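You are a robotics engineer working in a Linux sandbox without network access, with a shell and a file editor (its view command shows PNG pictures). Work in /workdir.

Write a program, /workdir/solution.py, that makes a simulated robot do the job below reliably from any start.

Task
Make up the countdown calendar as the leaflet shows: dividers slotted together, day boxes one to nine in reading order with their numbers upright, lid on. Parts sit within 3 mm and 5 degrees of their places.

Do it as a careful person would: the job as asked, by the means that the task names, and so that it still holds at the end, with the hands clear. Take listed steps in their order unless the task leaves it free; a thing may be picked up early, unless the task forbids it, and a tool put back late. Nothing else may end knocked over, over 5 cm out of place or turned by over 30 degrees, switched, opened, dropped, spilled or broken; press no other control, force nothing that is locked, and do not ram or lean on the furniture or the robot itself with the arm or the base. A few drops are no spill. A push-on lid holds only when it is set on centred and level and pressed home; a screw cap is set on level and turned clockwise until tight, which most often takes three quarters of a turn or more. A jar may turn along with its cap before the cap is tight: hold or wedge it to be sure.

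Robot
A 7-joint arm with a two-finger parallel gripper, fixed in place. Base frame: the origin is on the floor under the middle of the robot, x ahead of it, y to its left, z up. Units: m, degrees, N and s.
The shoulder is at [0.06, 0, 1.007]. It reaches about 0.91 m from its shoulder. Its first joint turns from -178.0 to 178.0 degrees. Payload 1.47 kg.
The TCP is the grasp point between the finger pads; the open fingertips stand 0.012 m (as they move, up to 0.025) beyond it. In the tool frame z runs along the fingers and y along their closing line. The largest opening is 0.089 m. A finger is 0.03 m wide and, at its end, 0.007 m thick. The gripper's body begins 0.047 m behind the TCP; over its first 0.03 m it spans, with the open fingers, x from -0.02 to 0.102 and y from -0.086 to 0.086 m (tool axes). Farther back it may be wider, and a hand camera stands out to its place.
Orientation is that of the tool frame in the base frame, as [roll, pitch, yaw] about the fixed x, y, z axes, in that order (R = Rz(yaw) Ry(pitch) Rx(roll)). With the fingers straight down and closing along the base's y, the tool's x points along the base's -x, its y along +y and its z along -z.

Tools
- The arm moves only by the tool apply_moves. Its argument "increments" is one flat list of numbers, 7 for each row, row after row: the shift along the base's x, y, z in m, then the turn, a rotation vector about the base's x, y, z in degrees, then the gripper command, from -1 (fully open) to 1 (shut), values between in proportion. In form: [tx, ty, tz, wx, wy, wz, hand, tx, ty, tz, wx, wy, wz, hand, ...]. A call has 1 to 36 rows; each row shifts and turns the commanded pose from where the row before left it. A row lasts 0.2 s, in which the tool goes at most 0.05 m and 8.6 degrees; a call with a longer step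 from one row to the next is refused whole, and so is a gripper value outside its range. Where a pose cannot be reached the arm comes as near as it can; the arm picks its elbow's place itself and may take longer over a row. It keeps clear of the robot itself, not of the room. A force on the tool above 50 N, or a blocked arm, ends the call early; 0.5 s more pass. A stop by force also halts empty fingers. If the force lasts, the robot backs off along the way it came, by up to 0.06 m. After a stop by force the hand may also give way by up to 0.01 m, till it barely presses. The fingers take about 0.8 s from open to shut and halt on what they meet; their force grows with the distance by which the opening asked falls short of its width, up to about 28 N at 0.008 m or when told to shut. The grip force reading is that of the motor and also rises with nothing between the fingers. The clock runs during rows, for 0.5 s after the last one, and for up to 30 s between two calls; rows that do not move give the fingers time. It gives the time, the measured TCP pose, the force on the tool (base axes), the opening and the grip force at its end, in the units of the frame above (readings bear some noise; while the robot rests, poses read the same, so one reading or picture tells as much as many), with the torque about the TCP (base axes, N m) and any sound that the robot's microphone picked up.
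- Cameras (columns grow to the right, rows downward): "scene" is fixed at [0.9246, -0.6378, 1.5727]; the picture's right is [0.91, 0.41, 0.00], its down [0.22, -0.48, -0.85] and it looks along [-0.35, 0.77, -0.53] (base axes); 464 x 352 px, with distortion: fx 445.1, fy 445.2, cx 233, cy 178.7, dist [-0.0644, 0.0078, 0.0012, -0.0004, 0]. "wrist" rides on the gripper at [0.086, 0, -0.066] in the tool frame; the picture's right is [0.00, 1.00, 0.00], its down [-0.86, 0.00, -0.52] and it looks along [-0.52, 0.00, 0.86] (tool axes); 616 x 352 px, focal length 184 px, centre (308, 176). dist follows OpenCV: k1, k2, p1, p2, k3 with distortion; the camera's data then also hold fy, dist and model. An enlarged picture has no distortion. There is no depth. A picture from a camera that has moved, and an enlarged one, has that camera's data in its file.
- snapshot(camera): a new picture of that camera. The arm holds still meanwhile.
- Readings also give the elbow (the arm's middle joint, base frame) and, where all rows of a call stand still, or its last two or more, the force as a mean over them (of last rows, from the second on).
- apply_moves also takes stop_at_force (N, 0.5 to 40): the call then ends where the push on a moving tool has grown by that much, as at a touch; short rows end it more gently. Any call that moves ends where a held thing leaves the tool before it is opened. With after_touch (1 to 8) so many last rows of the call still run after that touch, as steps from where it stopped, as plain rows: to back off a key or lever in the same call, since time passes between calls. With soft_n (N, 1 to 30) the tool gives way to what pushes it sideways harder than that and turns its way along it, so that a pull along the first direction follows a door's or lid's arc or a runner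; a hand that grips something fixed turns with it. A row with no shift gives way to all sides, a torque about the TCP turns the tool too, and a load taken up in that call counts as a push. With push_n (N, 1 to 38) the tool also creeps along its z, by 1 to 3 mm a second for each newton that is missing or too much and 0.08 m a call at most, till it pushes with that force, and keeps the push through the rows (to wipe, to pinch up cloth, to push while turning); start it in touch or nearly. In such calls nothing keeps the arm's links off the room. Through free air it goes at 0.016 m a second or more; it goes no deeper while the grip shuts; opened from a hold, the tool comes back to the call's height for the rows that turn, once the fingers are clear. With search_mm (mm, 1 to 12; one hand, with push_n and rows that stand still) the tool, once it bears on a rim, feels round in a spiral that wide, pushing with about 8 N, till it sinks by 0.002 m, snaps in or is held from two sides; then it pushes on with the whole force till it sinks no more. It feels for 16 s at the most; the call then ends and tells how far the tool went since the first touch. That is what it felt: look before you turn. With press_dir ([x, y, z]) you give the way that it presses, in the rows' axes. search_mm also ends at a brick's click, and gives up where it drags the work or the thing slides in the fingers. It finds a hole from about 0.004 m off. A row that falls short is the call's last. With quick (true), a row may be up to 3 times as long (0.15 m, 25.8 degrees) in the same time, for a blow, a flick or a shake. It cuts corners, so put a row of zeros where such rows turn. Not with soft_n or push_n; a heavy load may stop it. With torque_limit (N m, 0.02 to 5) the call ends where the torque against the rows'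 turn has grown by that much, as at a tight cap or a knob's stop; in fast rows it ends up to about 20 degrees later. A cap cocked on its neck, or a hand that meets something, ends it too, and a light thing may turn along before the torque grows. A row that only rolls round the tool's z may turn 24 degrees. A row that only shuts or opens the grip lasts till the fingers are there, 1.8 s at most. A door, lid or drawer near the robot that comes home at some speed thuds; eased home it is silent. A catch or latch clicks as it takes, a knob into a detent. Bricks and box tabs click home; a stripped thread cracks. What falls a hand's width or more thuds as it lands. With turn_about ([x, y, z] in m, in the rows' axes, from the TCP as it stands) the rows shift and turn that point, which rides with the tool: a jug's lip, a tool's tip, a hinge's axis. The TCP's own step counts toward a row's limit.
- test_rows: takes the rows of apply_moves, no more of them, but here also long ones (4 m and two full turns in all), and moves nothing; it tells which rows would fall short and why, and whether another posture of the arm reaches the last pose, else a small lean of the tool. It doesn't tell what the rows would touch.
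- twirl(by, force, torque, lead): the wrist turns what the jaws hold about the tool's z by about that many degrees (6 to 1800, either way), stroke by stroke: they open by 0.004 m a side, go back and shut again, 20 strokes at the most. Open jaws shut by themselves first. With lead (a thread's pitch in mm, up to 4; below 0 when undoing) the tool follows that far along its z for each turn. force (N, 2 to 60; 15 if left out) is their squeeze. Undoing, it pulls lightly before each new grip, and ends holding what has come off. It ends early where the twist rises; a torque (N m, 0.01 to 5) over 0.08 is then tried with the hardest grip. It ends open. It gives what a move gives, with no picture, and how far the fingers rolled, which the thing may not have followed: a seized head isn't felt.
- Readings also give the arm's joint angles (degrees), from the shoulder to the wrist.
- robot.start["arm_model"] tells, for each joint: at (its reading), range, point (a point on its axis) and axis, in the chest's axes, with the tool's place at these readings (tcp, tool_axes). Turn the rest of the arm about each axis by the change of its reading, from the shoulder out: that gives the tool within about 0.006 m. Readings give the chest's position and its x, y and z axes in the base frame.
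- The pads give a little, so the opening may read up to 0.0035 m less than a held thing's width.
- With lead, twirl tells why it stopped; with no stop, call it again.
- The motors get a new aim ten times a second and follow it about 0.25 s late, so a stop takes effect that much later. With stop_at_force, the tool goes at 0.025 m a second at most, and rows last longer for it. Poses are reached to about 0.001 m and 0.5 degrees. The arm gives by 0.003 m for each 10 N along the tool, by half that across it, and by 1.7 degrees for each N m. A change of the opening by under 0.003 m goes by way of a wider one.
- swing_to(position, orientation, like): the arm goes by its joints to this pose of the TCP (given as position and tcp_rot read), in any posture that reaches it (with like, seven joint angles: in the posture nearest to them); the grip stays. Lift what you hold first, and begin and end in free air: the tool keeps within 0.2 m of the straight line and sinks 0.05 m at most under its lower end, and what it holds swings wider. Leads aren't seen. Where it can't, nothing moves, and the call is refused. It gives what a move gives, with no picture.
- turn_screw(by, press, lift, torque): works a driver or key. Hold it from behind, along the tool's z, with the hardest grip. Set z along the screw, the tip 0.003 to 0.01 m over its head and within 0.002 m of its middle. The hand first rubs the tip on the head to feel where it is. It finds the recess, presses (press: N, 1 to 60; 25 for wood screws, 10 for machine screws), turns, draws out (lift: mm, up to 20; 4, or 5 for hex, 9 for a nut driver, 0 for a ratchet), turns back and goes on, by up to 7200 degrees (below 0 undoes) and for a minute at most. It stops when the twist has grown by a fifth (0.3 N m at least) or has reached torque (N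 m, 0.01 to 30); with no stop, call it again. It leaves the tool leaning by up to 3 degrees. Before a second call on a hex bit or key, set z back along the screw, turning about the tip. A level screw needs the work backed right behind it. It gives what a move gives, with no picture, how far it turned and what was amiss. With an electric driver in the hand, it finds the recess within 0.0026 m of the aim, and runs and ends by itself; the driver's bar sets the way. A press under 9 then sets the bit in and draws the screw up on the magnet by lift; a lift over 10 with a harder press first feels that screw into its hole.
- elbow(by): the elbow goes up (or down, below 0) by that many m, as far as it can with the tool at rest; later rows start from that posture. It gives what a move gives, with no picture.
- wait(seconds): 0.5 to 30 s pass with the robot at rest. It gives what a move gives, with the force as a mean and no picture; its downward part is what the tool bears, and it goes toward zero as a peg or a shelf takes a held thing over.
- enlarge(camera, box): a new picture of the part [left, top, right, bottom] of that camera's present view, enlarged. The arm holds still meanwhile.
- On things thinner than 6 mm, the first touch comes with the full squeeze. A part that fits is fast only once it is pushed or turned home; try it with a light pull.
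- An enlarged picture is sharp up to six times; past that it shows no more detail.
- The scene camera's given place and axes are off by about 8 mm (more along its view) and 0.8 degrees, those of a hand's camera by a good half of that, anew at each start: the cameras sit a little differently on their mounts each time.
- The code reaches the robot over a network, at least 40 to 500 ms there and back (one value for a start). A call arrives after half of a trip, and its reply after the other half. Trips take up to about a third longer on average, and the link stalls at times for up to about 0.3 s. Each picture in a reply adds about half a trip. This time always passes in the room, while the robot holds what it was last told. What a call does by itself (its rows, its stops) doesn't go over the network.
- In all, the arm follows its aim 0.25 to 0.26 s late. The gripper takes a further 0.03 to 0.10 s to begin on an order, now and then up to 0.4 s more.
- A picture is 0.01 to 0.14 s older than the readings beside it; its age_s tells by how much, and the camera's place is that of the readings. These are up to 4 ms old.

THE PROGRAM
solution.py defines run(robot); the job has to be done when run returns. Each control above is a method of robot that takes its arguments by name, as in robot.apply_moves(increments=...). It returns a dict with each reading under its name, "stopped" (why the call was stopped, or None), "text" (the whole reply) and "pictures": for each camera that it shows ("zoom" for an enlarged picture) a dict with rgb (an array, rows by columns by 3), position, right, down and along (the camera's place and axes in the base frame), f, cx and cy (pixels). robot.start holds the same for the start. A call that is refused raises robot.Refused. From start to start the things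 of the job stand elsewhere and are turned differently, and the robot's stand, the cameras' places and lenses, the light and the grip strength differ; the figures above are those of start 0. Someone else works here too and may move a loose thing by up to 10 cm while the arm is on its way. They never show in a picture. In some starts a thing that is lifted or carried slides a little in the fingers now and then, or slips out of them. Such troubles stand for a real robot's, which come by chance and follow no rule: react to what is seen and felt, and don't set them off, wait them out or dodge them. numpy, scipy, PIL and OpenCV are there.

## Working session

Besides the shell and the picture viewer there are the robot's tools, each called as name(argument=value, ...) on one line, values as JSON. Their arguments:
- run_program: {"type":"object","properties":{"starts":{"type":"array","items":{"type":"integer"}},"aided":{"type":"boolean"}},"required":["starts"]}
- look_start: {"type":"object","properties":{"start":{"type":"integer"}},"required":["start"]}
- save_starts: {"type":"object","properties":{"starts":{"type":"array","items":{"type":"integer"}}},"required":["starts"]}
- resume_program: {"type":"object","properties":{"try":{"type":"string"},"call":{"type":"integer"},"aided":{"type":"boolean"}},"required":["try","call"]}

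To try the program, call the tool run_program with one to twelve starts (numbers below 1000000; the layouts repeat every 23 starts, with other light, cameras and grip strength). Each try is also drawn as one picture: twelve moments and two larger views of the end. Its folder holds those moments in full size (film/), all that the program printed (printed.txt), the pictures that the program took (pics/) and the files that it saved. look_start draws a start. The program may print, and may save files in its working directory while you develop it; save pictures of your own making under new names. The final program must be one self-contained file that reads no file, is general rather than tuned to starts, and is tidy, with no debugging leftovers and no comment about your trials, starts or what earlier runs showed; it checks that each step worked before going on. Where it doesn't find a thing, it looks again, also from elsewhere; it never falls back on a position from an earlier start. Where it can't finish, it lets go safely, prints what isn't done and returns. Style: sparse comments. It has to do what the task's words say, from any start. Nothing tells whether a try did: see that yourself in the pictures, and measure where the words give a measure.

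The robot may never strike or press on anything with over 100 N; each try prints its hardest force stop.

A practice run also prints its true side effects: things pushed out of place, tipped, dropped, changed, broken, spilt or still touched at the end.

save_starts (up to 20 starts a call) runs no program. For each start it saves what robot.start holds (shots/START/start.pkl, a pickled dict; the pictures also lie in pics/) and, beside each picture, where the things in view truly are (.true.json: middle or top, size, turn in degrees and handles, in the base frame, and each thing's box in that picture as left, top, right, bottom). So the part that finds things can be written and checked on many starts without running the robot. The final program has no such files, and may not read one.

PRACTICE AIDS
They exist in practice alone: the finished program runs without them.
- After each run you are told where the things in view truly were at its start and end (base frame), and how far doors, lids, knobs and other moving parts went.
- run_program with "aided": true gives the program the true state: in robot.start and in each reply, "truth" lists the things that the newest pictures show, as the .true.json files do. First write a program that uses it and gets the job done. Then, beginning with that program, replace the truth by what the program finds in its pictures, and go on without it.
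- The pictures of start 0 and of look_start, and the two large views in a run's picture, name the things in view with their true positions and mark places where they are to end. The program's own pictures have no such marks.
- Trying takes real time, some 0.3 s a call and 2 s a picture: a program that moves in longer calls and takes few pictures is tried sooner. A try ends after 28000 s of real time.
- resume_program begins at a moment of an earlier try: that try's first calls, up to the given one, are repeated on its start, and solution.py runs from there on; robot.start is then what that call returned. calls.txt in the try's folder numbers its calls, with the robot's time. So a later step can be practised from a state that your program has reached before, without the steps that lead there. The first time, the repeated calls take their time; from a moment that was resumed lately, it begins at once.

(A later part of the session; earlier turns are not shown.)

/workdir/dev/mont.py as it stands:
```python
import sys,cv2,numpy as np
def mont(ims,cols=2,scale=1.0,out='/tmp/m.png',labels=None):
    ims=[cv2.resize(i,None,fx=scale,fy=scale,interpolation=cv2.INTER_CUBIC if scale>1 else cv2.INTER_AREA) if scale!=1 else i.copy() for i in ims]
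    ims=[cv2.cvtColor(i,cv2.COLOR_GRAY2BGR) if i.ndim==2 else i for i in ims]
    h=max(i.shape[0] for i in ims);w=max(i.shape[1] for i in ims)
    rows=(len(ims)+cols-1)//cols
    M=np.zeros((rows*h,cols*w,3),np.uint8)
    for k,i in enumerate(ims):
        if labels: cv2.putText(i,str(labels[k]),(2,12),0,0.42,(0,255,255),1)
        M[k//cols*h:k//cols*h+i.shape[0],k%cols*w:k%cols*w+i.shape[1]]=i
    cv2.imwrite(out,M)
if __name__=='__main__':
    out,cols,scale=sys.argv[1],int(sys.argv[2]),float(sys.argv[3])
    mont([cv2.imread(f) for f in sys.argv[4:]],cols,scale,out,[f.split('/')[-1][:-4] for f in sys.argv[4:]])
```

```bash
cd /workdir && cat src/70_job.py src/50_card.py
```

```text
RELEASE = 0.0045


def wall_blocks():
    thick, high = (RIM_OUT - RIM_IN) / 2, CASE_HEIGHT / 2
    wall = Pose([0, RIM_IN + thick, -high]), np.array([RIM_OUT, thick, high])
    liner = Pose([0, (RIM_IN + LINER_IN) / 2, -high - LINER_DROP]), np.array([RIM_IN, 0.002, high])
    return [(Pose(R=rz(a)) @ pose, half) for pose, half in (wall, liner) for a in (0, 90, 180, 270)]


class Job:
    def __init__(self, robot):
        self.robot, self.arm = robot, Arm(robot)
        self.board = self.case = self.rack = self.white = None
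        self.part = self.grasp = self.held = None
        self.overview, self.racked = [], []
        self.lookouts = cycle([(0, 0.06, 0.35), (0.06, 0.02, 0.35), (-0.06, -0.01, 0.35)])
        self.blocks, self.peak = wall_blocks(), 0.0
        self.undone, self.tries_left = ["the whole job"], 40

    # Moving

    def clear_height(self, tools):
        """How high the TCP has to be for the hand and its load to pass over everything, turned as in these poses."""
        points = HAND if self.held is None else np.vstack([HAND, self.held(self.part.shape)])
        sag = max(-(points @ tool.R[2]).min() for tool in tools)
        return max(self.board.p[2] + CASE_HEIGHT, self.peak) + 0.019 + max(sag, 0.026)

    def check_hold(self):
        if self.held is not None and self.arm.opening < 0.5 * self.grasp.width:
            part, below = self.part, flat((self.arm.pose @ self.held).p)
            self.held, self.peak = None, self.board.p[2] + part.tallest
            part.near = below + (self.board.p[2] - part.shape[:, 2].min()) * UP
            raise Setback(f"{part} slipped out of the fingers")

    def try_go(self, goal, **options):
        arm = self.arm
        for tries_left in (2, 1, 0):
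            arrived = arm.move(goal, **options)
            if arrived or "left the tool" not in arm.stopped or not tries_left:
                break
            arm.move(rest=3)
            self.check_hold()
        self.check_hold()
        return arrived

    def go(self, goal, **options):
        if not self.try_go(goal, **options):
            raise Setback(f"a move was stopped: {self.arm.stopped}")

    def unwind(self, goal):
        """Brings the arm into a posture from which it can reach the goal, high over the board's front."""
        arm, out = self.arm, self.arm.outward(goal.p)
        flange = flat(arm.shoulder) + 0.4 * out + (self.board.p[2] + 0.26 + arm.WRIST_BACK) * UP
        self.try_go(arm.aim.raised(max(flange[2] - arm.WRIST_BACK - arm.aim.p[2], 0)), speed=0.02)
        self.try_go(Pose(flange + arm.WRIST_BACK * arm.aim.R[:, 2], arm.aim.R), speed=0.02, rest=1)
        upright = hand_pose(flange, heading(out) - 180).R
        for R in (goal.R, upright, turn(50 * np.cross(out, UP)) @ upright):
            with suppress(self.robot.Refused):
                arm.swing(Pose(flange + arm.WRIST_BACK * R[:, 2], R))
                if not arm.contorted:
                    break
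        self.check_hold()

    def travel(self, goal, height=0.0, grip=None):
        """Up, across and down."""
        arm = self.arm
        height = max(height, self.clear_height(arm.path_to(goal, 1, 15)))
        pace = dict(grip=grip, rest=1) if self.held is None else dict(speed=0.03, spin=6.0, rest=1)
        if arm.aim.p[2] < height - 0.003:
            up = arm.aim.raised(height - arm.aim.p[2])
            if not self.try_go(up, speed=0.02):
                self.go(arm.nearest_reached(up), speed=0.02)
        above = goal.raised(max(height - goal.p[2], 0))
        if not self.try_go(above, **pace) or arm.contorted:
            self.unwind(above)
            self.go(above, **pace)
        arm.raise_elbow()
        if goal.p[2] < height - 0.001:
            self.go(goal, speed=0.005, stop_at_force=6)

    def look_at(self, points, distance, side=np.zeros(3), slants=(12, 24)):
        """A picture of these points from above and a little to one side, or None if the arm can't get there."""
        ways = [turn(angle * rz(a)[:, 0])[:, 2] for angle in slants for a in range(0, 360, 45)]
        eyes = [(0.5 * slant(way) + 200 * extra - 200 * way @ side, points.mean(0) + (distance + extra) * way)
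                for way in ways for extra in (0, 0.06, 0.12)]
        pose = self.arm.viewpoint(points, eyes, self.clear_height)
        if pose is None:
            return None
        self.travel(pose, grip=SHUT)
        return self.arm.look(points)

    def look_round(self, points, distance, side, apart, slants=(12, 24)):
        """Pictures from this side and from this many degrees to its left and right; none unless there are two."""
        views = [self.look_at(points, distance, rz(a) @ side, slants) for a in (-apart, 0, apart)]
        views = [view for view in views if view is not None]
        return views if len(views) > 1 else []

    # Finding the work

    def find_board(self):
        arm, start = self.arm, self.robot.start["pictures"]
        views = [View(start["scene"]), arm.view(start["wrist"])]
        level = arm.shoulder[2] - 0.26
        self.board, share = find_board(views, level, arm.shoulder)
        for swing in (-40, 0, 40, 80):
            if share > 0.25:
                return
            eye = flat(arm.shoulder) + 0.4 * rz(swing)[:, 0] + (level + 0.36) * UP
            arm.move(hand_pose(eye, swing - 180, -20 * rz(swing)[:, 1]), rest=1)
            views.append(arm.look())
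            self.board, share = find_board(views, level, arm.shoulder)
        if share < 0.15:
            raise Trouble("the project board was not found")

    def look_over(self):
        """Three pictures along the board, each time from somewhere else."""
        arm, board = self.arm, self.board
        R = hand_pose(board.p, board.yaw - 90, 25 * board.R[:, 0]).R
        middle = next(self.lookouts)
        way = board.R[:, 0] * (1 if board.inv()(arm.aim.p)[0] < middle[0] else -1)
        self.overview = []
        for eye in board(middle) + np.outer([-0.28, 0, 0.28], way):
            self.travel(arm.nearest_reached(Pose(eye - R @ arm.mount.p, R)), grip=SHUT)
            self.overview.append(arm.look())
        return self.overview

    def rough_case(self, heights):
        near, angles = self.board.raised(CASE_HEIGHT), range(0, 90, 3)
        score, case = spot_case(self.overview[1], near, 0.17, angles, heights)
        for view in self.overview[::2]:
            if score < 0.09:
                below = Pose(flat(view.cam.p) + near.p[2] * UP, near.R)
                score, case = max((score, case), spot_case(view, below, 0.17, angles, heights), key=lambda f: f[0])
        if score < 0.06:
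            raise Setback("the case was not found")
        return case

    def calibrate(self):
        """Learns where the hand camera truly sits by looking at the case's rim with the hand turned many ways."""
        arm = self.arm
        self.board, _ = find_board(self.look_over(), self.board.p[2], arm.shoulder)
        case = self.rough_case(np.arange(-0.04, 0.041, 0.01))
        views = []
        for roll, height, lean, ahead in ((0, 0.16, 0, 0.04), (60, 0.14, -18, -0.03), (140, 0.10, 0, 0.02),
                                          (60, 0.09, 0, 0.02), (-60, 0.14, -18, -0.03), (-140, 0.10, 0, 0.02)):
            frame = rz(heading(arm.outward(case.p)) - 180 - roll)
            pose = hand_pose(case.p + frame @ [ahead, 0, height], heading(frame[:, 0]), lean * frame[:, 1])
            self.travel(arm.nearest_reached(pose))
            views.append(arm.look(case(CASE_TOP)))
        mount, case, error = calibrate(views + self.overview, arm.mount, case)
        if error > 0.4:
            raise Setback("the pictures of the case do not agree")
        arm.mount, self.case, self.white = mount, case, rim_white(views, case)
        self.board, _ = find_board(self.overview, case.p[2] - CASE_HEIGHT, arm.shoulder)

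    def find_label(self):
        """Turns the case's frame so that the label is at its front."""
        arm = self.arm
        walls = [self.case @ Pose(R=rz(a)) for a in (0, 90, 180, 270)]
        shares = []
        for wall in sorted(walls, key=lambda wall: -wall.R[:, 1] @ arm.outward(wall.p)):
            points = wall(corners(RIM_OUT, 0, -CASE_HEIGHT, 0) + [0, -RIM_OUT, 0])
            eyes = [(200 * abs(x) + 100 * z, wall([x, -RIM_OUT - y, z]))
                    for x in (0, -0.06, 0.06) for y, z in ((0.10, 0.16), (0.07, 0.18), (0.10, 0.24))]
            pose = arm.viewpoint(points, eyes, self.clear_height)
            if pose is not None:
                self.travel(pose)
                shares.append((label_share(arm.look(points), wall, self.white), wall))
                if shares[-1][0] > 0.55:
                    break
        share, wall = max(shares, key=lambda s: s[0], default=(0, None))
        if share < 0.3:
            raise Setback("the case's label was not found")
        self.case = wall

    def find_case(self):
        """Finds the case anew after it has been moved."""
        self.look_over()
        case = self.rough_case([0])
        view = self.look_at(case(CASE_TOP), 0.24)
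        if view is None:
            raise Setback("the case is out of reach")
        case, support = follow_case(view, case)
        if support < 0.35:
            raise Setback("the case was not found")
        self.case = case
        self.find_label()

    def check_case(self, view):
        """Follows small shifts of the case, and returns False if it had to be found anew."""
        case, support = follow_case(view, self.case) if view else (None, 0)
        if support < 0.35 or np.linalg.norm(case.p - self.case.p) > 0.03:
            self.find_case()
            return False
        self.case = case
        return True

    def find_rack(self, expected):
        """Finds the rack by the dividers in it, and notes the kind in each slot. Returns whether it was found."""
        rack = self.rack
        for _ in range(4):
            if rack is None:
                _, rack = max((spot_rack(view, self.board, self.white, self.case) for view in self.overview),
                              key=lambda f: f[0])
            view = self.look_at(rack(corners(0.09, 0.085, 0, 0)), 0.22)
            if view is not None:
                _, near = spot_rack(view, self.board, self.white, self.case)
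                rack, kinds, worth = fit_rack(view, near, self.white, expected)
                if worth > 0.5 and view.inside(view.project(rack(corners(0.082, 0.062, 0, 0)))).all():
                    self.rack, self.racked = rack, kinds
                    return True
                if worth > 0.5:
                    continue
            rack = None
            self.look_over()
        return False

    def spot_lids(self):
        """Where each picture of the board shows the lid, with a score; the best first."""
        level = self.board.raised(LID_THICK)
        found = [spot_lid(view, level, 0.5, 0.26, self.white, self.case) for view in self.overview]
        return sorted(found, key=lambda f: -f[0])

    def clutter(self, views, points):
        """Blocks for the board, the case's floor, the rack, and the boxes that the views show beside these points."""
        blocks = [(self.board.raised(-0.013), np.array([*BOARD_HALF, 0.01])),
                  (self.case.raised(-CASE_DEPTH - 0.013), np.array([RIM_IN, RIM_IN, 0.01]))]
        blocks += rack_blocks(self.rack, self.racked) if self.rack else []
        plan = Plan(Pose(flat(points.mean(0)) + (self.board.p[2] + BOX_HEIGHT - 0.004) * UP), 0.18, 0.18, 0.0025)
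        for number in BOX_TINTS:
            (score, point), = spot_box(views, BoxPaint(number, self.white), plan, 1)
            if score > 0.3 and np.linalg.norm((points - point)[:, :2], axis=1).min() > 0.033:
                blocks.append((Pose(point - 0.008 * UP), np.array([0.028, 0.028, 0.02])))
        return blocks

    # Planning

    def clearance(self, tool, opening):
        points = tool(hand_points(opening))
        body = tool(HAND[HAND[:, 2] < -0.04])
        table, knobs = self.board.p[2] - BOARD_THICK, self.board.p[2] + BOX_HEIGHT + KNOB_HEIGHT
        walls = distance_to(self.blocks, self.case.inv()(points))
        return min(walls, points[:, 2].min() - table, body[:, 2].min() - knobs)

    def trespass(self, tool):
        """How far the hand reaches past the board's ends, or into the room behind it where the leaflet leans."""
        x, y, z = self.board.inv()(tool(HAND)).T
        behind = (y - BOARD_HALF[1] - 0.05 - 0.5 * z)[np.abs(x) < 0.35]
        return max(behind.max(initial=0), np.abs(x).max() - BOARD_HALF[0] - 0.19)

    def can_work(self, tool, opening):
        return self.arm.reaches(tool) and self.arm.reaches(tool.raised(0.07)) and self.clearance(tool, opening) > 0.0015

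    def can_grasp(self, part, tool, width):
        if part.tumbled and not self.arm.reaches((tool @ Pose(-part.standoff * UP)).raised(0.07)):
            return False
        return slant(-tool.R[:, 2]) < part.steepest and self.can_work(tool, width + part.room + 0.002)

    def seat_for(self, part, held, margin=0.0):
        """A seat that the part can be put into as it is held, or None."""
        tools = [(seat, self.case @ seat @ held.inv()) for seat in part.seats]
        tools.sort(key=lambda t: abs(self.arm.roll(t[1])))
        return next((seat for seat, tool in tools if self.can_work(tool, part.width + RELEASE + margin)), None)

    def parking_tool(self, poses, held, opening):
        """The easiest pose of the hand that brings what it holds to one of these poses, or None."""
        tools = [pose @ held.inv() for pose in poses]
        tools = sorted((tool for tool in tools if tool.R[2, 2] < 0), key=lambda tool: abs(self.arm.roll(tool)))
        return next((tool for tool in tools if self.can_work(tool, opening) and self.trespass(tool) < 0.01), None)

    def choose_grasp(self, part, pose):
        def first_cost(grasp):
            tool = pose @ grasp.tool
            tried = sum(np.all(np.abs(step(tool, failed)) < [0.01] * 3 + [20] * 3) for failed in part.failed)
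            return grasp.cost + 0.03 * abs(self.arm.roll(tool)) + 120 * tried

        best = (np.inf, None)
        grasps = (grasp for grasp in part.grasps(pose) if slant(-pose.R @ grasp.tool.R[:, 2]) < part.steepest)
        for cost, grasp in sorted(((first_cost(grasp), grasp) for grasp in grasps), key=lambda option: option[0]):
            if cost >= best[0]:
                break
            tool = pose @ grasp.tool
            if self.can_grasp(part, tool, grasp.width):
                hand = tool(hand_points(grasp.width + part.room))
                overlap = sum(max(0.002 - distance_to([block], hand), 0) for block in part.clutter)
                cost += 1500 * self.trespass(tool) + 40 * (overlap > 0) + 5000 * overlap
                if cost < best[0]:
                    best = min(best, (cost + part.onward_cost(grasp), grasp), key=lambda option: option[0])
        return best[1]

    # Handling

    def pick(self, part, pose):
        arm = self.arm
< truncated lines 298-343 >
...eld.inv()).raised(part.hover - seat.p[2] - part.shape[:, 2].min())
            if not arm.is_at(hover.raised(arm.pose.p[2] - hover.p[2]), 0.01, 8):
                self.travel(hover, hover.p[2])
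            self.go(hover, speed=0.01, rest=1)
            if not self.check_case(arm.look()):
                continue
            held = part.in_hand(self.held)
            self.go(None, rest=1)
            if held is None:
                return None
            self.held = held
            if self.seat_for(part, held) is seat:
                return seat
        return None

    def lower(self, goal, speed, force):
        """Lowers the held part to the goal. Returns the force on it if it comes to bear on something, or None."""
        arm = self.arm
        for _ in range(5):
            if self.try_go(goal, speed=speed, stop_at_force=force):
                return None
            if arm.stopped == arm.FELL_SHORT:
                raise Setback(arm.stopped)
            arm.move(arm.aim.raised(-0.0008), rest=5)
            self.check_hold()
            push = np.array(arm.reading["mean force"])
            if push[2] > 1.0 + 0.4 * np.linalg.norm(push[:2]):
                return push
            goal = goal.moved(0.00015 * flat(push))
        return None

    def fingertips_on(self, top):
        """A pose in which the shut fingertips touch the origin of a level frame."""
        def cost(tool):
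            cramped = self.clearance(tool, 0) < 0.0015
            return 20 * slant(-tool.R[:, 2]) + abs(arm.roll(tool) - arm.present_roll) + 1000 * cramped

        arm = self.arm
        tools = [top @ knob_pinch(np.zeros(3), yaw, lean, 0) for lean in range(0, 33, 8) for yaw in (0, 90, 180, 270)]
        tools = [tool for tool in tools if arm.reaches(tool) and arm.reaches(tool.raised(0.07))]
        if not tools:
            raise Setback("a part is out of reach")
        return min(tools, key=cost)

    def lies_flush(self, top, force):
        """Presses on the origin of a level frame, and tells whether the fingertips come to rest there."""
        tool = self.fingertips_on(top)
        self.travel(tool.raised(0.03), grip=SHUT)
        if self.lower(tool.raised(0.008), 0.004, force) is None:
            self.lower(tool.raised(-0.004 - 0.0003 * force), 0.0008, force)
        height = self.arm.pose.p[2] - tool.p[2]
        self.go(self.arm.aim.raised(0.02), speed=0.005)
        return -0.0035 < height < 0.001

    def stroke(self, tool, depth, shift):
        """Sets the shut fingertips on what lies at most this deep under this pose, and slides them along on it."""
        arm = self.arm
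        self.travel(tool.raised(0.03), grip=SHUT)
        if self.lower(tool.raised(-depth), 0.0015, 2) is not None:
            arm.move(arm.aim.moved(shift), speed=0.002, push_n=4, press_dir=[0, 0, -1])
            arm.aim = arm.pose
        self.go(arm.aim.raised(0.02), speed=0.005)

    def place(self, part):
        """Puts the held part into its seat and returns that seat's pose."""
        for _ in range(3):
            seat = self.sight(part)
            if seat is None:
                break
            if part.insert(seat):
                self.let_go()
                return self.case @ seat
        self.put_aside()
        raise Setback(f"{part} has to be grasped anew")

    def free_spots(self, radius):
        """Bare places on the board within easy reach, best first."""
        plan = Plan(self.board, *BOARD_HALF, 0.004)
        pictures = [plan.of(view) for view in self.overview]
        colours = tint(np.vstack([image[valid] for image, valid in pictures]))
        paint = Paint(np.median(colours[colours[:, 0] - self.white[0] < -0.15], 0), 0.2)
        bare = sum(valid * (paint(image) - 0.6) for image, valid in pictures) > 0
        if not isinstance(self.part, Lid):
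            bare &= np.abs(self.spot_lids()[0][1].inv()(plan.points)[..., :2]).max(-1) > LID_HALF + 0.01
        room = cv2.distanceTransform(np.pad(bare, 1).astype(np.uint8), cv2.DIST_L2, 3)[1:-1, 1:-1] * plan.step
        span = np.linalg.norm((plan.points - self.arm.shoulder)[..., :2], axis=-1)
        way = np.linalg.norm(plan.points - self.arm.aim.p, axis=-1)
        score = np.minimum(room, radius + 0.015) - 0.5 * np.maximum(np.abs(span - 0.48) - 0.1, 0) - 0.02 * way
        for _ in range(8):
            _, where = best_pixel(score)
            yield plan.point(*where)
            cv2.circle(score, where, 8, -1, -1)

    def put_aside(self):
        part, held = self.part, self.held
        for poses in part.parking_places():
            tool = self.parking_tool(poses, held, self.grasp.width + part.room)
            if tool is None:
                continue
            self.travel(tool.raised(0.06))
            if self.lower(tool.raised(0.024), 0.005, 4) is None:
                self.arm.settle(tool.raised(0.024))
                self.lower(tool.raised(-0.012), 0.0015, 3)
                self.go(self.arm.aim.raised(0.0007), rest=1)
                part.parked = self.arm.pose @ held
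                body = part.parked(part.shape)
                part.near = flat(body.mean(0)) + (self.board.p[2] - part.shape[:, 2].min()) * UP
                self.peak = body[:, 2].max()
                self.let_go(part.room)
                return
        raise Trouble(f"there is no room to set {part} down")

    def attempt(self, part):
        if self.held is None:
            pose = part.locate()
            if pose is None:
                return
            self.pick(part, pose)
        seat = self.place(part)
        part.near = seat.p
        if not part.seated(seat):
            raise Setback(f"{part} does not sit right")

    def install(self, part):
        """Returns whether the part ends in its seat."""
        for _ in range(8):
            self.tries_left -= 1
            if self.tries_left < 0:
                raise Trouble("too many steps have gone wrong")
            try:
                self.attempt(part)
                self.blocks += part.blocks
                return True
            except (Setback, self.robot.Refused) as setback:
                print(setback)
        if self.held is not None:
            self.put_aside()
        return False

    def prepare(self):
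        self.find_board()
        self.arm.trespass = self.trespass
        for stage in (self.calibrate, self.find_label):
            for tries_left in (2, 1, 0):
                try:
                    stage()
                    break
                except Setback as setback:
                    if not tries_left:
                        raise Trouble(setback)

    def make_up(self):
        """Goes stage by stage. A part that won't go in is tried once more at the end of its stage."""
        stages = [[Divider(self, kind, side) for side in (1, -1)] for kind in ("brown", "grey")]
        stages += [[DayBox(self, number) for number in range(1, 10)], [Lid(self)]]
        self.undone = sum(stages, [])
        for parts in stages:
            for part in 2 * parts:
                if part in self.undone and self.install(part):
                    self.undone.remove(part)
            if any(part in self.undone for part in parts):
                return

    def withdraw(self):
        """Sets down whatever is still held, and lifts the hand clear."""
        arm = self.arm
        if self.held is not None:
            self.held = None
            arm.move(arm.aim.raised(self.board.p[2] - arm.aim.p[2]), speed=0.003, stop_at_force=3)
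            self.let_go()
        if self.board is not None:
            arm.move(arm.aim.raised(max(self.board.p[2] + 0.24 - arm.aim.p[2], 0)), speed=0.02, rest=1)


def run(robot):
    job = Job(robot)
    try:
        job.prepare()
        job.make_up()
    except Exception as error:
        print(f"{type(error).__name__}: {error}")
    job.withdraw()
    print(f"Not done: {', '.join(map(str, job.undone))}." if job.undone else "The calendar is made up.")


# A divider's frame lies in the middle of its top edge, with x along it. The rack's lies level with the top edges.
CARD_HALF, CARD_THICK, CARD_HEIGHT = 0.077, 0.002, 0.034
CARD_TINTS = {"brown": (0.23, -0.40), "grey": (0.0, 0.03)}
RACK_HALF, RACK_TOP, RACK_RAILS = (0.066, 0.076), 0.040, 0.020
RACK_SLOTS = (-0.06, -0.02, 0.02, 0.06)


def card_paint(kind, white, tolerance=0.16):
    return Paint(white + CARD_TINTS[kind], tolerance)


def slot_blocks(rack, filled):
    """The dividers in these slots of the rack."""
    half = np.array([CARD_HALF, 0.003, RACK_TOP])
    return [(rack @ Pose([0, y, -RACK_TOP]), half) for y, full in zip(RACK_SLOTS, filled) if full]


def rack_blocks(rack, filled):
    """The rack's base, its rails and its dividers."""
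    blocks = [([0, 0, -RACK_TOP], [*RACK_HALF, RACK_TOP - CARD_HEIGHT - 0.003])]
    blocks += [([x, 0, -RACK_TOP], [0.006, RACK_HALF[1], RACK_RAILS]) for x in (-0.06, 0.06)]
    return [(rack @ Pose(middle), np.array(half)) for middle, half in blocks] + slot_blocks(rack, filled)


def ridge_of(image, width):
    """How much each pixel stands out from those this many rows above and below it."""
    image = image.astype(np.float32)
    above, below = (np.linalg.norm(image - shifted(image, 0, s * width), axis=-1) for s in (1, -1))
    return np.minimum(above, below) / np.sqrt(image.mean(-1) + 20)


def spot_rack(view, board, white, avoid):
    """The rack is a patch of bare wood on the green board, crossed by thin bright lines."""
    plan = Plan(board.raised(RACK_RAILS), 0.46, 0.24, 0.002)
    image, valid = plan.of(view)
    bare = np.clip((tint(image) - white)[..., 0] / 0.12 + 1.3, 0, 1)
    valid &= np.abs(avoid.inv()(plan.points)[..., :2]).max(-1) > RIM_OUT + 0.005
    layers = np.dstack([(bare - 0.5) * valid, np.log(image[..., 2] + 10)]).astype(np.float32)
    found = []
    for angle in range(0, 180, 3):
        both, point = plan.turned(layers, angle)
        wood, light = both[..., 0], both[..., 1]
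        inner = cv2.blur(wood, (61, 69))
        sides = [shifted(cv2.blur(wood, (9, 69)), s * 40, 0) for s in (1, -1)]
        ends = [shifted(cv2.blur(wood, (61, 5)), 0, s * 42) for s in (1, -1)]
        lines = cv2.blur(np.clip(2 * light - shifted(light, 0, 3) - shifted(light, 0, -3), -0.3, 1), (65, 1))
        lines = cv2.dilate(lines, np.ones((69, 1), np.uint8))
        value, where = best_pixel(inner - (sum(sides) + np.minimum(*ends)) / 3 + 0.5 * lines)
        found.append((value, angle, point(*where)))
    value, angle, middle = max(found, key=lambda f: f[0])
    return value, Pose(middle, board.R @ rz(wrap(angle, 180))).raised(RACK_TOP - RACK_RAILS)


def fit_rack(view, near, white, expected):
    """The rack's pose from the dividers of the expected kinds in it, and the kind of divider in each slot."""
    found = []
    for frame in (near, near @ Pose(R=rz(90))):
        plan = Plan(frame, 0.11, 0.10, 0.0005)
        image, valid = plan.of(view)
        ridge = np.clip(ridge_of(image, 5) / 3, 0, 1) * valid
        layers = [(ridge * card_paint(kind, white)(image)).astype(np.float32) for kind in expected]
        for angle in np.arange(-6, 6.1, 0.5):
            turned, (point, *_) = zip(*(plan.turned(layer, angle) for layer in layers))
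            lines = np.max([cv2.blur(layer, (309, 1)) for layer in turned], 0)
            comb = sum(shifted(lines, 0, int(y / plan.step)) for y in RACK_SLOTS)
            value, where = best_pixel(comb[150:-150, 180:-180])
            found.append((value, Pose(point(where[0] + 180, where[1] + 150), frame.R @ rz(angle))))
    value, rack = max(found, key=lambda f: f[0])
    kinds = []
    for y in RACK_SLOTS:
        x = np.r_[-0.074:-0.067:8j, 0.067:0.074:8j, -0.02:0.02:8j]
        colours = view.sample(view.project(rack(np.column_stack([x, y + 0 * x, 0 * x]))))
        shares = {kind: np.mean(card_paint(kind, white)(colours)) for kind in CARD_TINTS}
        kind = max(shares, key=shares.get)
        kinds.append(kind if shares[kind] > 0.4 else None)
    return rack, kinds, value


def edge_strip(view, card, x, y):
    """The picture on the plane of a divider's top edge: one row for each y, one column for each x."""
    grid = np.stack([*np.meshgrid(x, y), np.zeros((len(y), len(x)))], -1)
    uv = view.project(card(grid))
    return view.sample(uv), view.inside(uv, 1)


def card_line(view, card, reach, paint):
    """Marks on the middle line of a divider's top edge."""
    step = 0.00025
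    x, y = np.arange(-0.073, 0.073, 0.0005), np.arange(-reach - 0.003, reach + 0.003, step)
    strip, valid = edge_strip(view, card, x, y)
    worth = cv2.blur((np.clip(ridge_of(strip, 9) / 2, 0, 1) * paint(strip) * valid).astype(np.float32), (17, 9))
    worth = worth[12:-12, 4::8]
    model = np.column_stack([x[4::8], np.zeros((worth.shape[1], 2))])
    _, normal = across(view, placed(card, np.hstack([model, np.tile([1, 0, 0], (len(model), 1))])))
    found = card(model + y[12 + worth.argmax(0), None] * [0, 1, 0])
    ok = view.inside(view.project(found)) & ~hidden_by_hand(view, found)
    return Marks(view, model[ok], view.project(found)[ok], normal[ok], np.clip(worth.max(0) / 0.5, 0, 1)[ok])


def card_end(view, card, side, reach, paint):
    """A mark on one end of a divider's top edge."""
    end = np.array([[side * CARD_HALF, 0, 0]])
    ray = card.inv()(view.cam.p) - end[0]
    x = side * (CARD_HALF + np.linalg.norm(ray) / ray[2] * np.arange(-reach - 0.003, reach + 0.003, 0.0001))
    strip, valid = edge_strip(view, card, x, np.array([-0.0027, -0.0022, -0.0003, 0, 0.0003, 0.0022, 0.0027]))
    middle, beside = strip[2:5].mean(0), strip[[0, 1, 5, 6]].mean(0)
    n = int(np.clip(15000 * view.pixel_size(card(end[0])), 3, 14))
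    noise = np.sqrt(middle.mean() + 20)

    def change(values):
        kernel = np.r_[np.ones(n), 0, -np.ones(n)] / n
        return np.linalg.norm([np.convolve(channel, kernel, "same") for channel in values.T], axis=0) / noise

    ridge = np.tanh(np.linalg.norm(middle - beside, axis=1) / noise / 1.5)
    inside = np.convolve(paint(middle) * ridge, np.r_[np.zeros(24), np.ones(21)] / 21, "same") * valid.all(0)
    worth = (np.minimum(change(middle), change(middle - beside)) * inside)[30:-30]
    worth *= np.exp(-0.7 * np.linspace(-1, 1, len(worth)) ** 2)
    uv = view.project(card([[x[30 + worth.argmax()], 0, 0]]))
    normal = unit(view.project(card(end * 1.001)) - view.project(card(end)))
    return Marks(view, end, uv, normal, 8 * np.clip([worth.max() / 0.8], 0, 1) ** 2)


def fit_card(view, card, paint):
    """A divider that stands in the rack, seen from within its own plane."""
    level = 0.01, 0.01, 0.01
    card, _ = fit_pose(lambda pose, reach: [card_line(view, pose, reach, paint)], card,
                       (0.006, 0.003, 0.0015), (0.01, 5, *level, 3), card.R)

    def match(pose, reach):
        return [card_line(view, pose, 0.0015, paint)] + [card_end(view, pose, side, reach, paint) for side in (1, -1)]

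    return fit_pose(match, card, (0.008, 0.003, 0.0015), (5, 1, *level, 1), card.R)
```

```bash
cd /workdir && sed -n 296,345p src/70_job.py; ls runs/056_start126/pics/*.png | wc -l; sed -n 140,420p runs/056_start126/calls.txt | awk '{printf "%s:%s ", $1, substr($4,1,2)}'; echo; cat runs/054_start126/printed.txt
```

```text
    def pick(self, part, pose):
        arm = self.arm
        part.near, part.parked = pose.p, None
        grasp = self.choose_grasp(part, pose)
        if grasp is None or part.tumbled and len(part.failed) > 2:
            part.failed.clear()
            part.nudge(pose)
            raise Setback(f"the fingers could not get round {part}")
        part.failed.append(pose @ grasp.tool)
        vantage = part.vantage(pose, grasp.tool)
        self.travel(vantage, grip=grip_for(grasp.width + part.room))
        arm.settle(vantage, 0.0015)
        pose = part.confirm(pose)
        if pose is None:
            raise Setback(f"{part} is no longer where it was seen")
        goal = pose @ grasp.tool
        back, lift = part.ways(pose, goal)
        above = goal.moved(0.55 * part.standoff * back)
        self.go(above, speed=0.005, stop_at_force=4)
        arm.settle(above)
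        if arm.move(goal, speed=0.002, stop_at_force=3):
            arm.settle(goal, 0.001)
        elif not arm.is_at(goal, 0.003, 3):
            raise Setback(f"the fingers met something on their way to {part}")
        if grasp.feel:
            arm.move(arm.aim @ Pose(grasp.feel * UP), speed=0.0008, stop_at_force=3)
        arm.set_grip(SHUT)
        if abs(arm.opening - grasp.width) > min(0.003, 0.6 * grasp.width):
            self.let_go()
            raise Setback(f"the grasp of {part} failed")
        part.failed.clear()
        self.part, self.grasp, self.held, self.peak = part, grasp, part.gripped(arm.pose.inv() @ pose), 0.0
        self.go(arm.aim.moved(0.02 * lift), speed=0.004, stop_at_force=12)

    def let_go(self, room=RELEASE):
        self.held = None
        self.arm.move(grip=grip_for(self.arm.opening + room), rest=2)
        self.try_go(self.arm.aim.raised(0.012), speed=0.004)
        self.try_go(self.arm.aim.raised(0.035), speed=0.02, rest=1)

    def sight(self, part):
        """Hovers over the part's seat and measures the case and the part in the hand. Returns the seat."""
        arm = self.arm
        for _ in range(4):
            seat = self.seat_for(part, self.held)
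            if seat is None:
                return None
            hover = (self.case @ seat @ self.held.inv()).raised(part.hover - seat.p[2] - part.shape[:, 2].min())
            if not arm.is_at(hover.raised(arm.pose.p[2] - hover.p[2]), 0.01, 8):
                self.travel(hover, hover.p[2])
204
140:ap 141:en 142:ap 143:ap 144:ap 145:ap 146:en 147:ap 148:ap 149:ap 150:ap 151:ap 152:ap 153:ap 154:ap 155:ap 156:ap 157:ap 158:ap 159:ap 160:sn 161:ap 162:ap 163:ap 164:ap 165:ap 166:ap 167:ap 168:ap 169:ap 170:ap 171:ap 172:ap 173:ap 174:ap 175:ap 176:ap 177:ap 178:ap 179:ap 180:ap 181:en 182:ap 183:ap 184:ap 185:en 186:ap 187:ap 188:en 189:ap 190:en 191:ap 192:en 193:ap 194:en 195:ap 196:en 197:ap 198:en 199:ap 200:en 201:ap 202:en 203:ap 204:ap 205:ap 206:ap 207:en 208:ap 209:ap 210:en 211:ap 212:en 213:ap 214:en 215:ap 216:en 217:ap 218:en 219:ap 220:en 221:ap 222:en 223:ap 224:en 225:ap 226:el 227:ap 228:ap 229:ap 230:en 231:ap 232:ap 233:en 234:ap 235:en 236:ap 237:en 238:ap 239:en 240:ap 241:en 242:ap 243:en 244:ap 245:en 246:ap 247:en 248:ap 249:ap 250:ap 251:en 252:ap 253:ap 254:en 255:ap 256:en 257:ap 258:en 259:ap 260:en 261:ap 262:en 263:ap 264:en 265:ap 266:en 267:ap 268:en 269:ap 270:ap 271:ap 272:ap 273:en 274:ap 275:ap 276:en 277:ap 278:en 279:ap 280:en 281:ap 282:en 283:ap 284:en 285:ap 286:en 287:ap 288:en 289:ap 290:en 291:ap 292:ap 293:ap 294:ap 295:en 296:ap 297:ap 298:en 299:ap 300:en 301:ap 302:en 303:ap 304:el 305:en 306:ap 307:en 308:ap 309:en 310:ap 311:en 312:ap 313:en 314:ap 315:ap 316:ap 317:ap 318:en 319:ap 320:ap 321:ap 322:ap 323:ap 324:ap 325:ap 326:ap 327:ap 328:ap 329:ap 330:sn 331:ap 332:ap 333:ap 334:ap 335:ap 336:ap 337:ap 338:ap 339:ap 340:ap 341:ap 342:ap 343:ap 344:ap 345:ap 346:ap 347:ap 348:ap 349:en 350:ap 351:ap 352:ap 353:en 354:ap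 355:ap 356:ap 357:ap 358:ap 359:ap 360:ap 361:ap 362:ap 363:ap 364:ap 365:sn 366:ap 367:ap 368:ap 369:ap 370:ap 371:ap 372:ap 373:ap 374:ap 375:ap 376:ap 377:ap 378:ap 379:ap 380:ap 381:ap 382:ap 383:ap 384:ap 385:ap 386:en 387:ap 388:ap 389:ap 390:en 391:ap 392:ap 393:ap 394:ap 395:ap 396:ap 397:ap 398:ap 399:ap 400:ap 401:sn 402:ap 403:ap 404:ap 405:ap 406:ap 407:ap 408:ap 409:ap 410:ap 411:ap 412:ap 413:ap 414:ap 415:ap 416:ap 417:ap 418:ap 419:ap 420:ap 
a brown divider is no longer where it was seen
a brown divider is no longer where it was seen
day box 2 does not sit right
day box 2 was not found
day box 2 is no longer where it was seen
day box 2 was not found
the grasp of day box 2 failed
day box 2 was not found
the grasp of day box 2 failed
the fingers could not get round day box 2
day box 2 is no longer where it was seen
day box 2 was not found
day box 2 was not found
day box 2 is no longer where it was seen
day box 2 is no longer where it was seen
day box 2 was not found
day box 2 was not found
day box 2 was not found
Not done: day box 2, the lid.
```

View /workdir/runs/056_start126/film.png

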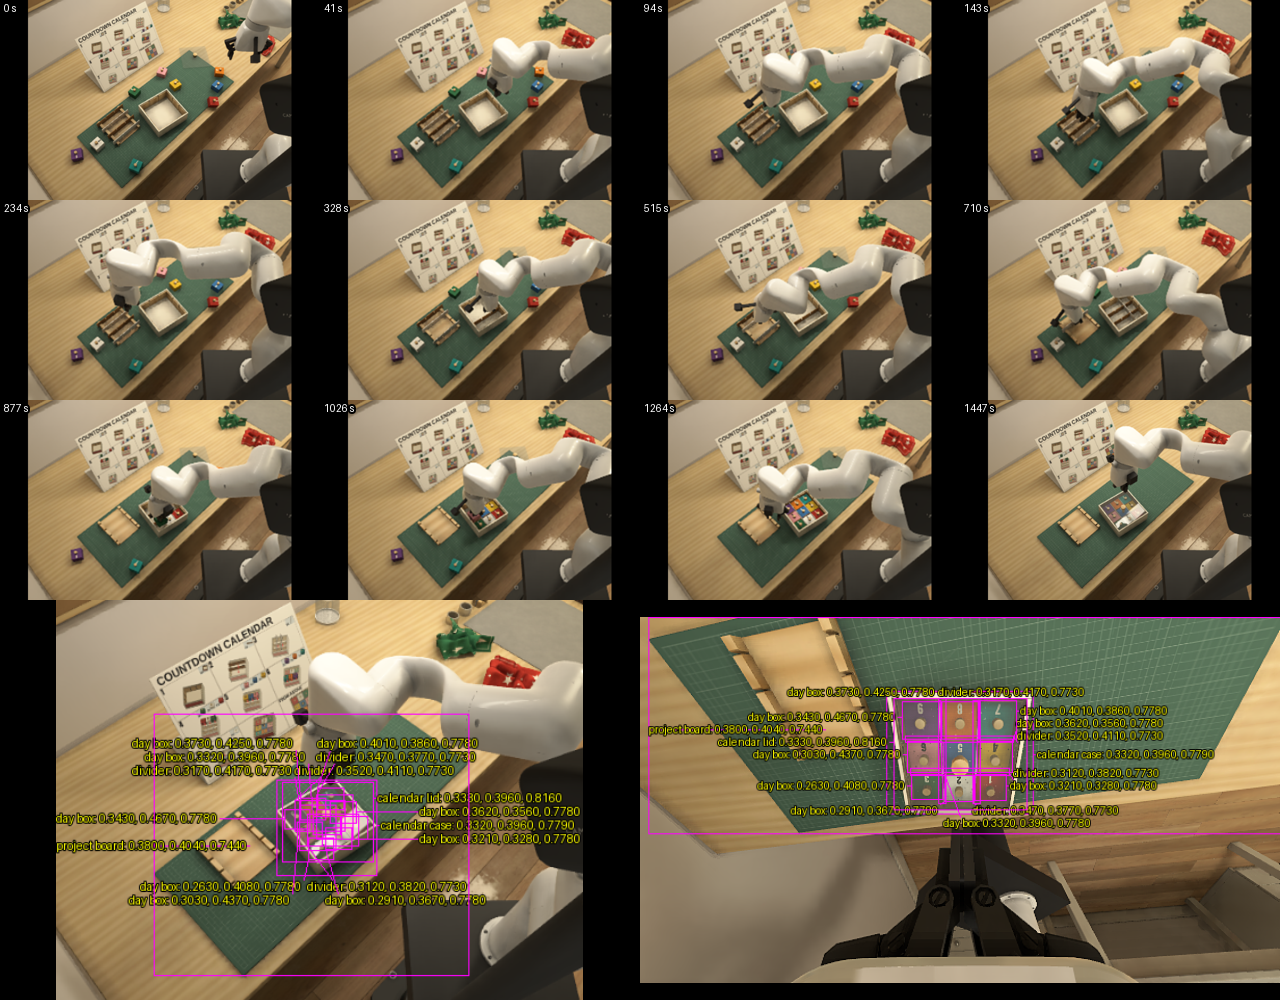

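```bash
cd /workdir && cat dev/lib.py; python3 - <<'E'
import glob
run='runs/056_start126'
calls=[l.split() for l in open(run+'/calls.txt')]
pc=[c for c in calls if c[3] in('enlarge','snapshot')]
fs=sorted(glob.glob(run+'/pics/*.png'),key=lambda f:int(f.split('/')[-1].split('_')[0]))[2:]
print(len(pc),len(fs))
m={int(c[0]):f for c,f in zip(pc,fs)}
print([m[k] for k in (32,55,77,101,122,146,207,230,251,273,295,318)])
import os
os.system('python3 dev/mont.py /tmp/m.png 6 0.6 '+' '.join(m[k] for k in (32,55,77,101,122,146,207,230,251,273,295,318)))
E
```

```text
import glob,pickle,sys,json,os
sys.path.insert(0,'/workdir/dev')
from mont import mont
for _f in sorted(glob.glob('/workdir/src/*.py')): exec(compile(open(_f).read(),_f,'exec'))
np.set_printoptions(precision=2,suppress=True,linewidth=200)
def unpack(d,mount=None):
    if 'png' in d: d['rgb']=cv2.imdecode(d['png'],1)
    v=View(d)
    if d.get('tool') is not None:
        v.tool=Pose(*d['tool']); v.opening=d['opening']
        if mount is not None: v.cam=v.tool@mount
        elif 'cam' in d: v.cam=Pose(*d['cam'])
    return v
def bgr(v): return np.ascontiguousarray(np.clip(v.rgb if hasattr(v,'rgb') else v,0,255).astype(np.uint8)[...,::-1])
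def draw(im,uv,col=(0,0,255),s=1):
    for p in np.reshape(uv,(-1,2)):
        if np.all(np.abs(p)<5000): cv2.circle(im,(int(round((p[0]+.5)*s-.5)),int(round((p[1]+.5)*s-.5))),0 if s==1 else 1,col,-1)
    return im
def dataset(run):
    D=pickle.load(open(run+'/data.pkl','rb'));c=pickle.load(open(run+'/cal.pkl','rb'))
    M=Pose(*c['M']);V=[]
    for d in D['views']:
        v=unpack(d,M);v.tag=d['tag'];v.at=d.get('at');v.truth=d.get('truth');V.append(v)
    return V,D['truth'],Pose(*c['C']),c['white'],Pose(*c['board'])
def views(run):
    V=[]
    for d in pickle.load(open(run+'/views.pkl','rb')):
        v=unpack(d); v.tag=d['tag']; v.truth=d.get('truth'); v.info=d.get('info'); V.append(v)
    return V
def pic(run,name):
    d=json.load(open(f'/workdir/runs/{run}/pics/{name}.json')); d['rgb']=cv2.imread(f'/workdir/runs/{run}/pics/{name}.png')[...,::-1]
    v=View(d); v.tool=v.told@Pose([0.086,0,-0.066],np.column_stack([[0,1,0],unit(np.array([-.857,0,-.515])),unit(np.array([-.515,0,.857]))])).inv(); v.opening=0.0; v.name=name
    return v
202 202
['runs/056_start126/pics/040_zoom.png', 'runs/056_start126/pics/070_zoom.png', 'runs/056_start126/pics/096_zoom.png', 'runs/056_start126/pics/125_zoom.png', 'runs/056_start126/pics/149_zoom.png', 'runs/056_start126/pics/176_zoom.png', 'runs/056_start126/pics/243_zoom.png', 'runs/056_start126/pics/268_zoom.png', 'runs/056_start126/pics/290_zoom.png', 'runs/056_start126/pics/314_zoom.png', 'runs/056_start126/pics/338_zoom.png', 'runs/056_start126/pics/362_zoom.png']
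```

View /tmp/m.png

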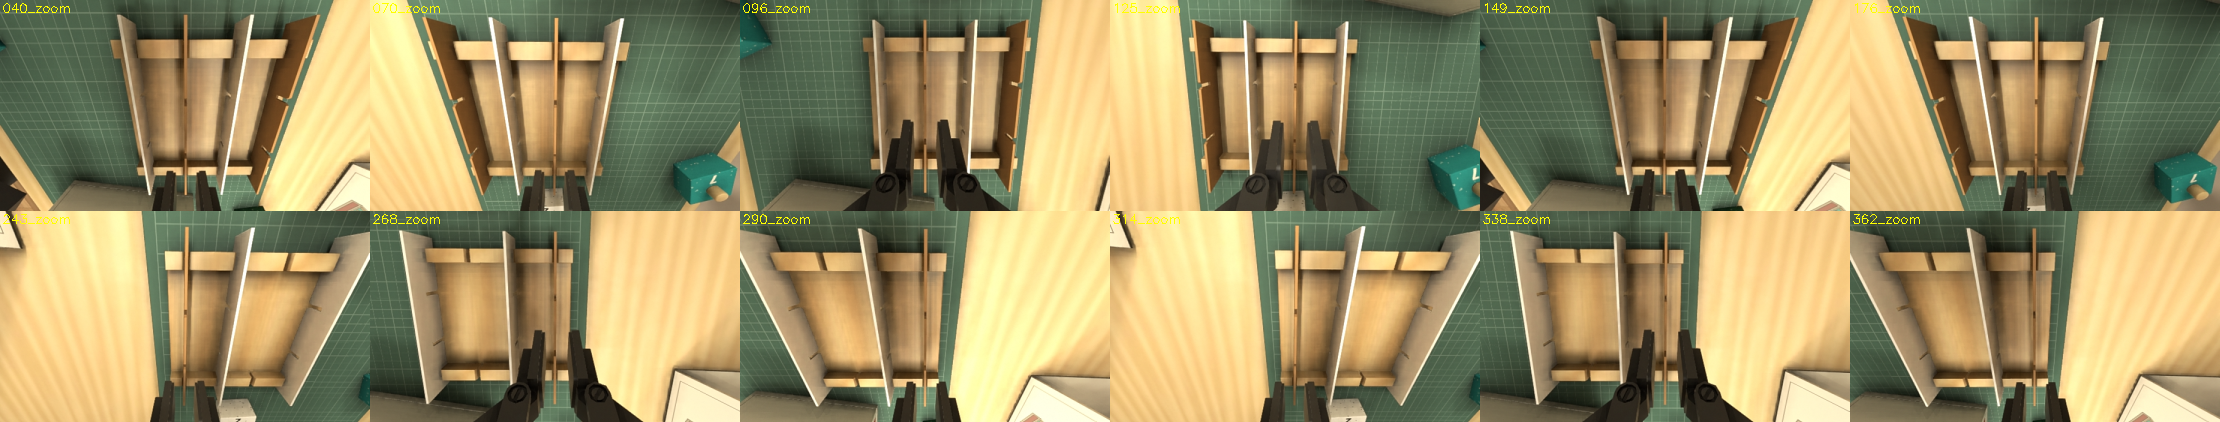

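```bash
cd /workdir && grep -n "def rim_white" -A16 src/*.py; grep -n "def tint" -A40 src/*.py; grep -n "def fit_pose" -A40 src/20_edges.py; cat dev/t_pale.py | head -40
```

```text
src/30_case.py:120:def rim_white(views, case):
src/30_case.py-121-    """The colour of white in this light."""
src/30_case.py-122-    points = case(square((RIM_OUT + RIM_IN) / 2, 0, 0.004)[:, :3])
src/30_case.py-123-    colours = []
src/30_case.py-124-    for view in views:
src/30_case.py-125-        uv = view.project(points)
src/30_case.py-126-        colours.append(view.sample(uv[view.inside(uv) & ~hidden_by_hand(view, points)]))
src/30_case.py-127-    colours = np.vstack(colours)
src/30_case.py-128-    level = colours.max(1)
src/30_case.py-129-    return np.median(tint(colours[level <= max(240, np.percentile(level, 15))]), 0)
src/30_case.py-130-
src/30_case.py-131-
src/30_case.py-132-def label_share(view, case, white):
src/30_case.py-133-    """The share of the case's front wall that shows red."""
src/30_case.py-134-    x, z = np.meshgrid(np.linspace(-0.062, 0.062, 32), np.linspace(-0.044, -0.016, 8))
src/30_case.py-135-    points = case(np.column_stack([x.ravel(), np.full(x.size, -RIM_OUT), z.ravel()]))
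src/30_case.py-136-    colour = tint(view.sample(view.project(points))) - white
src/20_edges.py:109:def tint(rgb):
src/20_edges.py-110-    """Colour without brightness: red against green, and blue against both."""
src/20_edges.py-111-    log = np.log(np.asarray(rgb, np.float32) + 8)
src/20_edges.py-112-    return np.stack([log[..., 0] - log[..., 1], log[..., 2] - (log[..., 0] + log[..., 1]) / 2], -1)
src/20_edges.py-113-
src/20_edges.py-114-
src/20_edges.py-115-class Paint:
src/20_edges.py-116-    """Tells how much a colour is like that of one part."""
src/20_edges.py-117-
src/20_edges.py-118-    def __init__(self, tint, tolerance):
src/20_edges.py-119-        self.tint, self.tolerance = np.asarray(tint), tolerance
src/20_edges.py-120-
src/20_edges.py-121-    def __call__(self, rgb):
src/20_edges.py-122-        rgb = np.asarray(rgb, np.float32)
src/20_edges.py-123-        level = rgb.max(-1, keepdims=True)
src/20_edges.py-124-        shade = np.exp([self.tint[0] / 2, -self.tint[0] / 2, self.tint[1]])
src/20_edges.py-125-        shade = shade / shade.max()
src/20_edges.py-126-        # Very bright light clips the strongest channel, and dim light dulls the colour.
src/20_edges.py-127-        glare = np.clip(rgb[..., np.argsort(shade)[1], None] / np.sort(shade)[1], 255, 400)
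src/20_edges.py-128-        expected = np.where(level > 248, np.minimum(shade * glare, 255), shade * (level + 8) - 8)
src/20_edges.py-129-        expected = np.maximum(expected, 8 * shade)
src/20_edges.py-130-        distance = np.linalg.norm(tint(rgb) - tint(expected), axis=-1)
src/20_edges.py-131-        return (1 / (1 + (distance / self.tolerance) ** 4) * np.clip(level[..., 0] / 12 - 0.7, 0, 1)).astype(np.float32)
src/20_edges.py-132-
src/20_edges.py-133-
src/20_edges.py-134-def ring(step, inner, outer):
src/20_edges.py-135-    n = int(outer / step) + 1
src/20_edges.py-136-    radius = np.hypot(*np.mgrid[-n:n + 1, -n:n + 1]) * step
src/20_edges.py-137-    kernel = ((radius >= inner) & (radius <= outer)).astype(np.float32)
src/20_edges.py-138-    return kernel / kernel.sum()
src/20_edges.py-139-
src/20_edges.py-140-
src/20_edges.py-141-def corners(half_x, half_y, low, high):
src/20_edges.py-142-    return np.array([[x, y, z] for x in (-half_x, half_x) for y in (-half_y, half_y) for z in (low, high)])
src/20_edges.py-143-
src/20_edges.py-144-
src/20_edges.py-145-class Marks:
src/20_edges.py-146-    """Edge points of a model, matched with where a picture shows them."""
src/20_edges.py-147-
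src/20_edges.py-148-    def __init__(self, view, points, uv, normal, weight):
src/20_edges.py-149-        self.view, self.points, self.uv, self.normal, self.weight = view, points, uv, normal, weight
157:def fit_pose(match, pose, reaches, prior, axes=np.eye(3)):
158-    """Refines a pose on edges. match(pose, reach) gives Marks; prior is in mm and degrees about the axes."""
159-    for reach in reaches:
160-        marks = match(pose, reach)
161-        weight = np.concatenate([m.weight for m in marks])
162-        if len(weight) < 8:
163-            return pose, 0.0
164-
165-        def changed(x):
166-            return pose.moved(axes @ x[:3] / 1000, axes @ x[3:])
167-
168-        def residuals(x):
169-            trial = changed(x)
170-            return np.concatenate([m.errors(trial) for m in marks]), weight
171-
172-        x, errors = solve(residuals, 6, 400 * reach, prior)
173-        pose = changed(x)
174-    return pose, float(np.mean(np.minimum(weight, 1) / (1 + (errors / (500 * reaches[-1])) ** 2)))
import sys; sys.path.insert(0,'/workdir/dev')
from lib import *
from collections import Counter
import copy
def gained(v,g):
    w=copy.copy(v); w.rgb=np.clip(v.rgb*g,0,255).astype(np.float32); return w
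def level(v):
    im=v.rgb; g=(im[...,1]>im[...,0]*1.15)&(im[...,1]>im[...,2]); return np.median(im[g][:,1])
def old(view,box,white):
    colours=view.sample(view.project(box(square(0.016,0,0.002)[:,:3])))
    return max(BOX_TINTS,key=lambda n:np.median(Paint.__call__(BoxPaint(n,white),colours)))
RUNS=[d for d in sorted(glob.glob('/workdir/runs/027*')+glob.glob('/workdir/runs/032*')+glob.glob('/workdir/runs/019*')) if os.path.exists(d+'/views.pkl')]
if __name__=='__main__':
  N=Counter();bad=Counter();bad0=Counter()
  for d in RUNS:
    V=views(d); L=level(V[1])
    for i,v in enumerate(V):
        part=v.info.get('part') or ''
        if not part.startswith('day box') or not v.truth: continue
        k=int(part[-1]); w=v.info['white']
        kind='seat' if v.tag.endswith('seated') else 'loc' if v.tag.endswith('locate') and i+1<len(V) and V[i+1].tag.endswith('confirm') else None
        if not kind: continue
        T=[t for t in v.truth if t['name']=='day box' and t['tilt']<20]
        if not T: continue
        t=min(T,key=lambda t:np.linalg.norm(v.project(np.array(t['centre']))-v.size/2))
        b=Pose(np.array(t['centre'])+[0,0,0.0098],rz(t['yaw']))
        if old(v,b,w)!=k and number_by_colour([v],b,w)!=k: continue
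        for target in (55,0,130,150,175,200):
            g=gained(v,target/L) if target else v; N[target]+=1
            n=number_by_colour([g],b,w); o=old(g,b,w)
            if n!=k: bad[target,kind,k,n]+=1
            if o!=k: bad0[target,kind,k,o]+=1
  print(N); print('new',sorted(bad.items())); print('old',sorted(bad0.items()))
```

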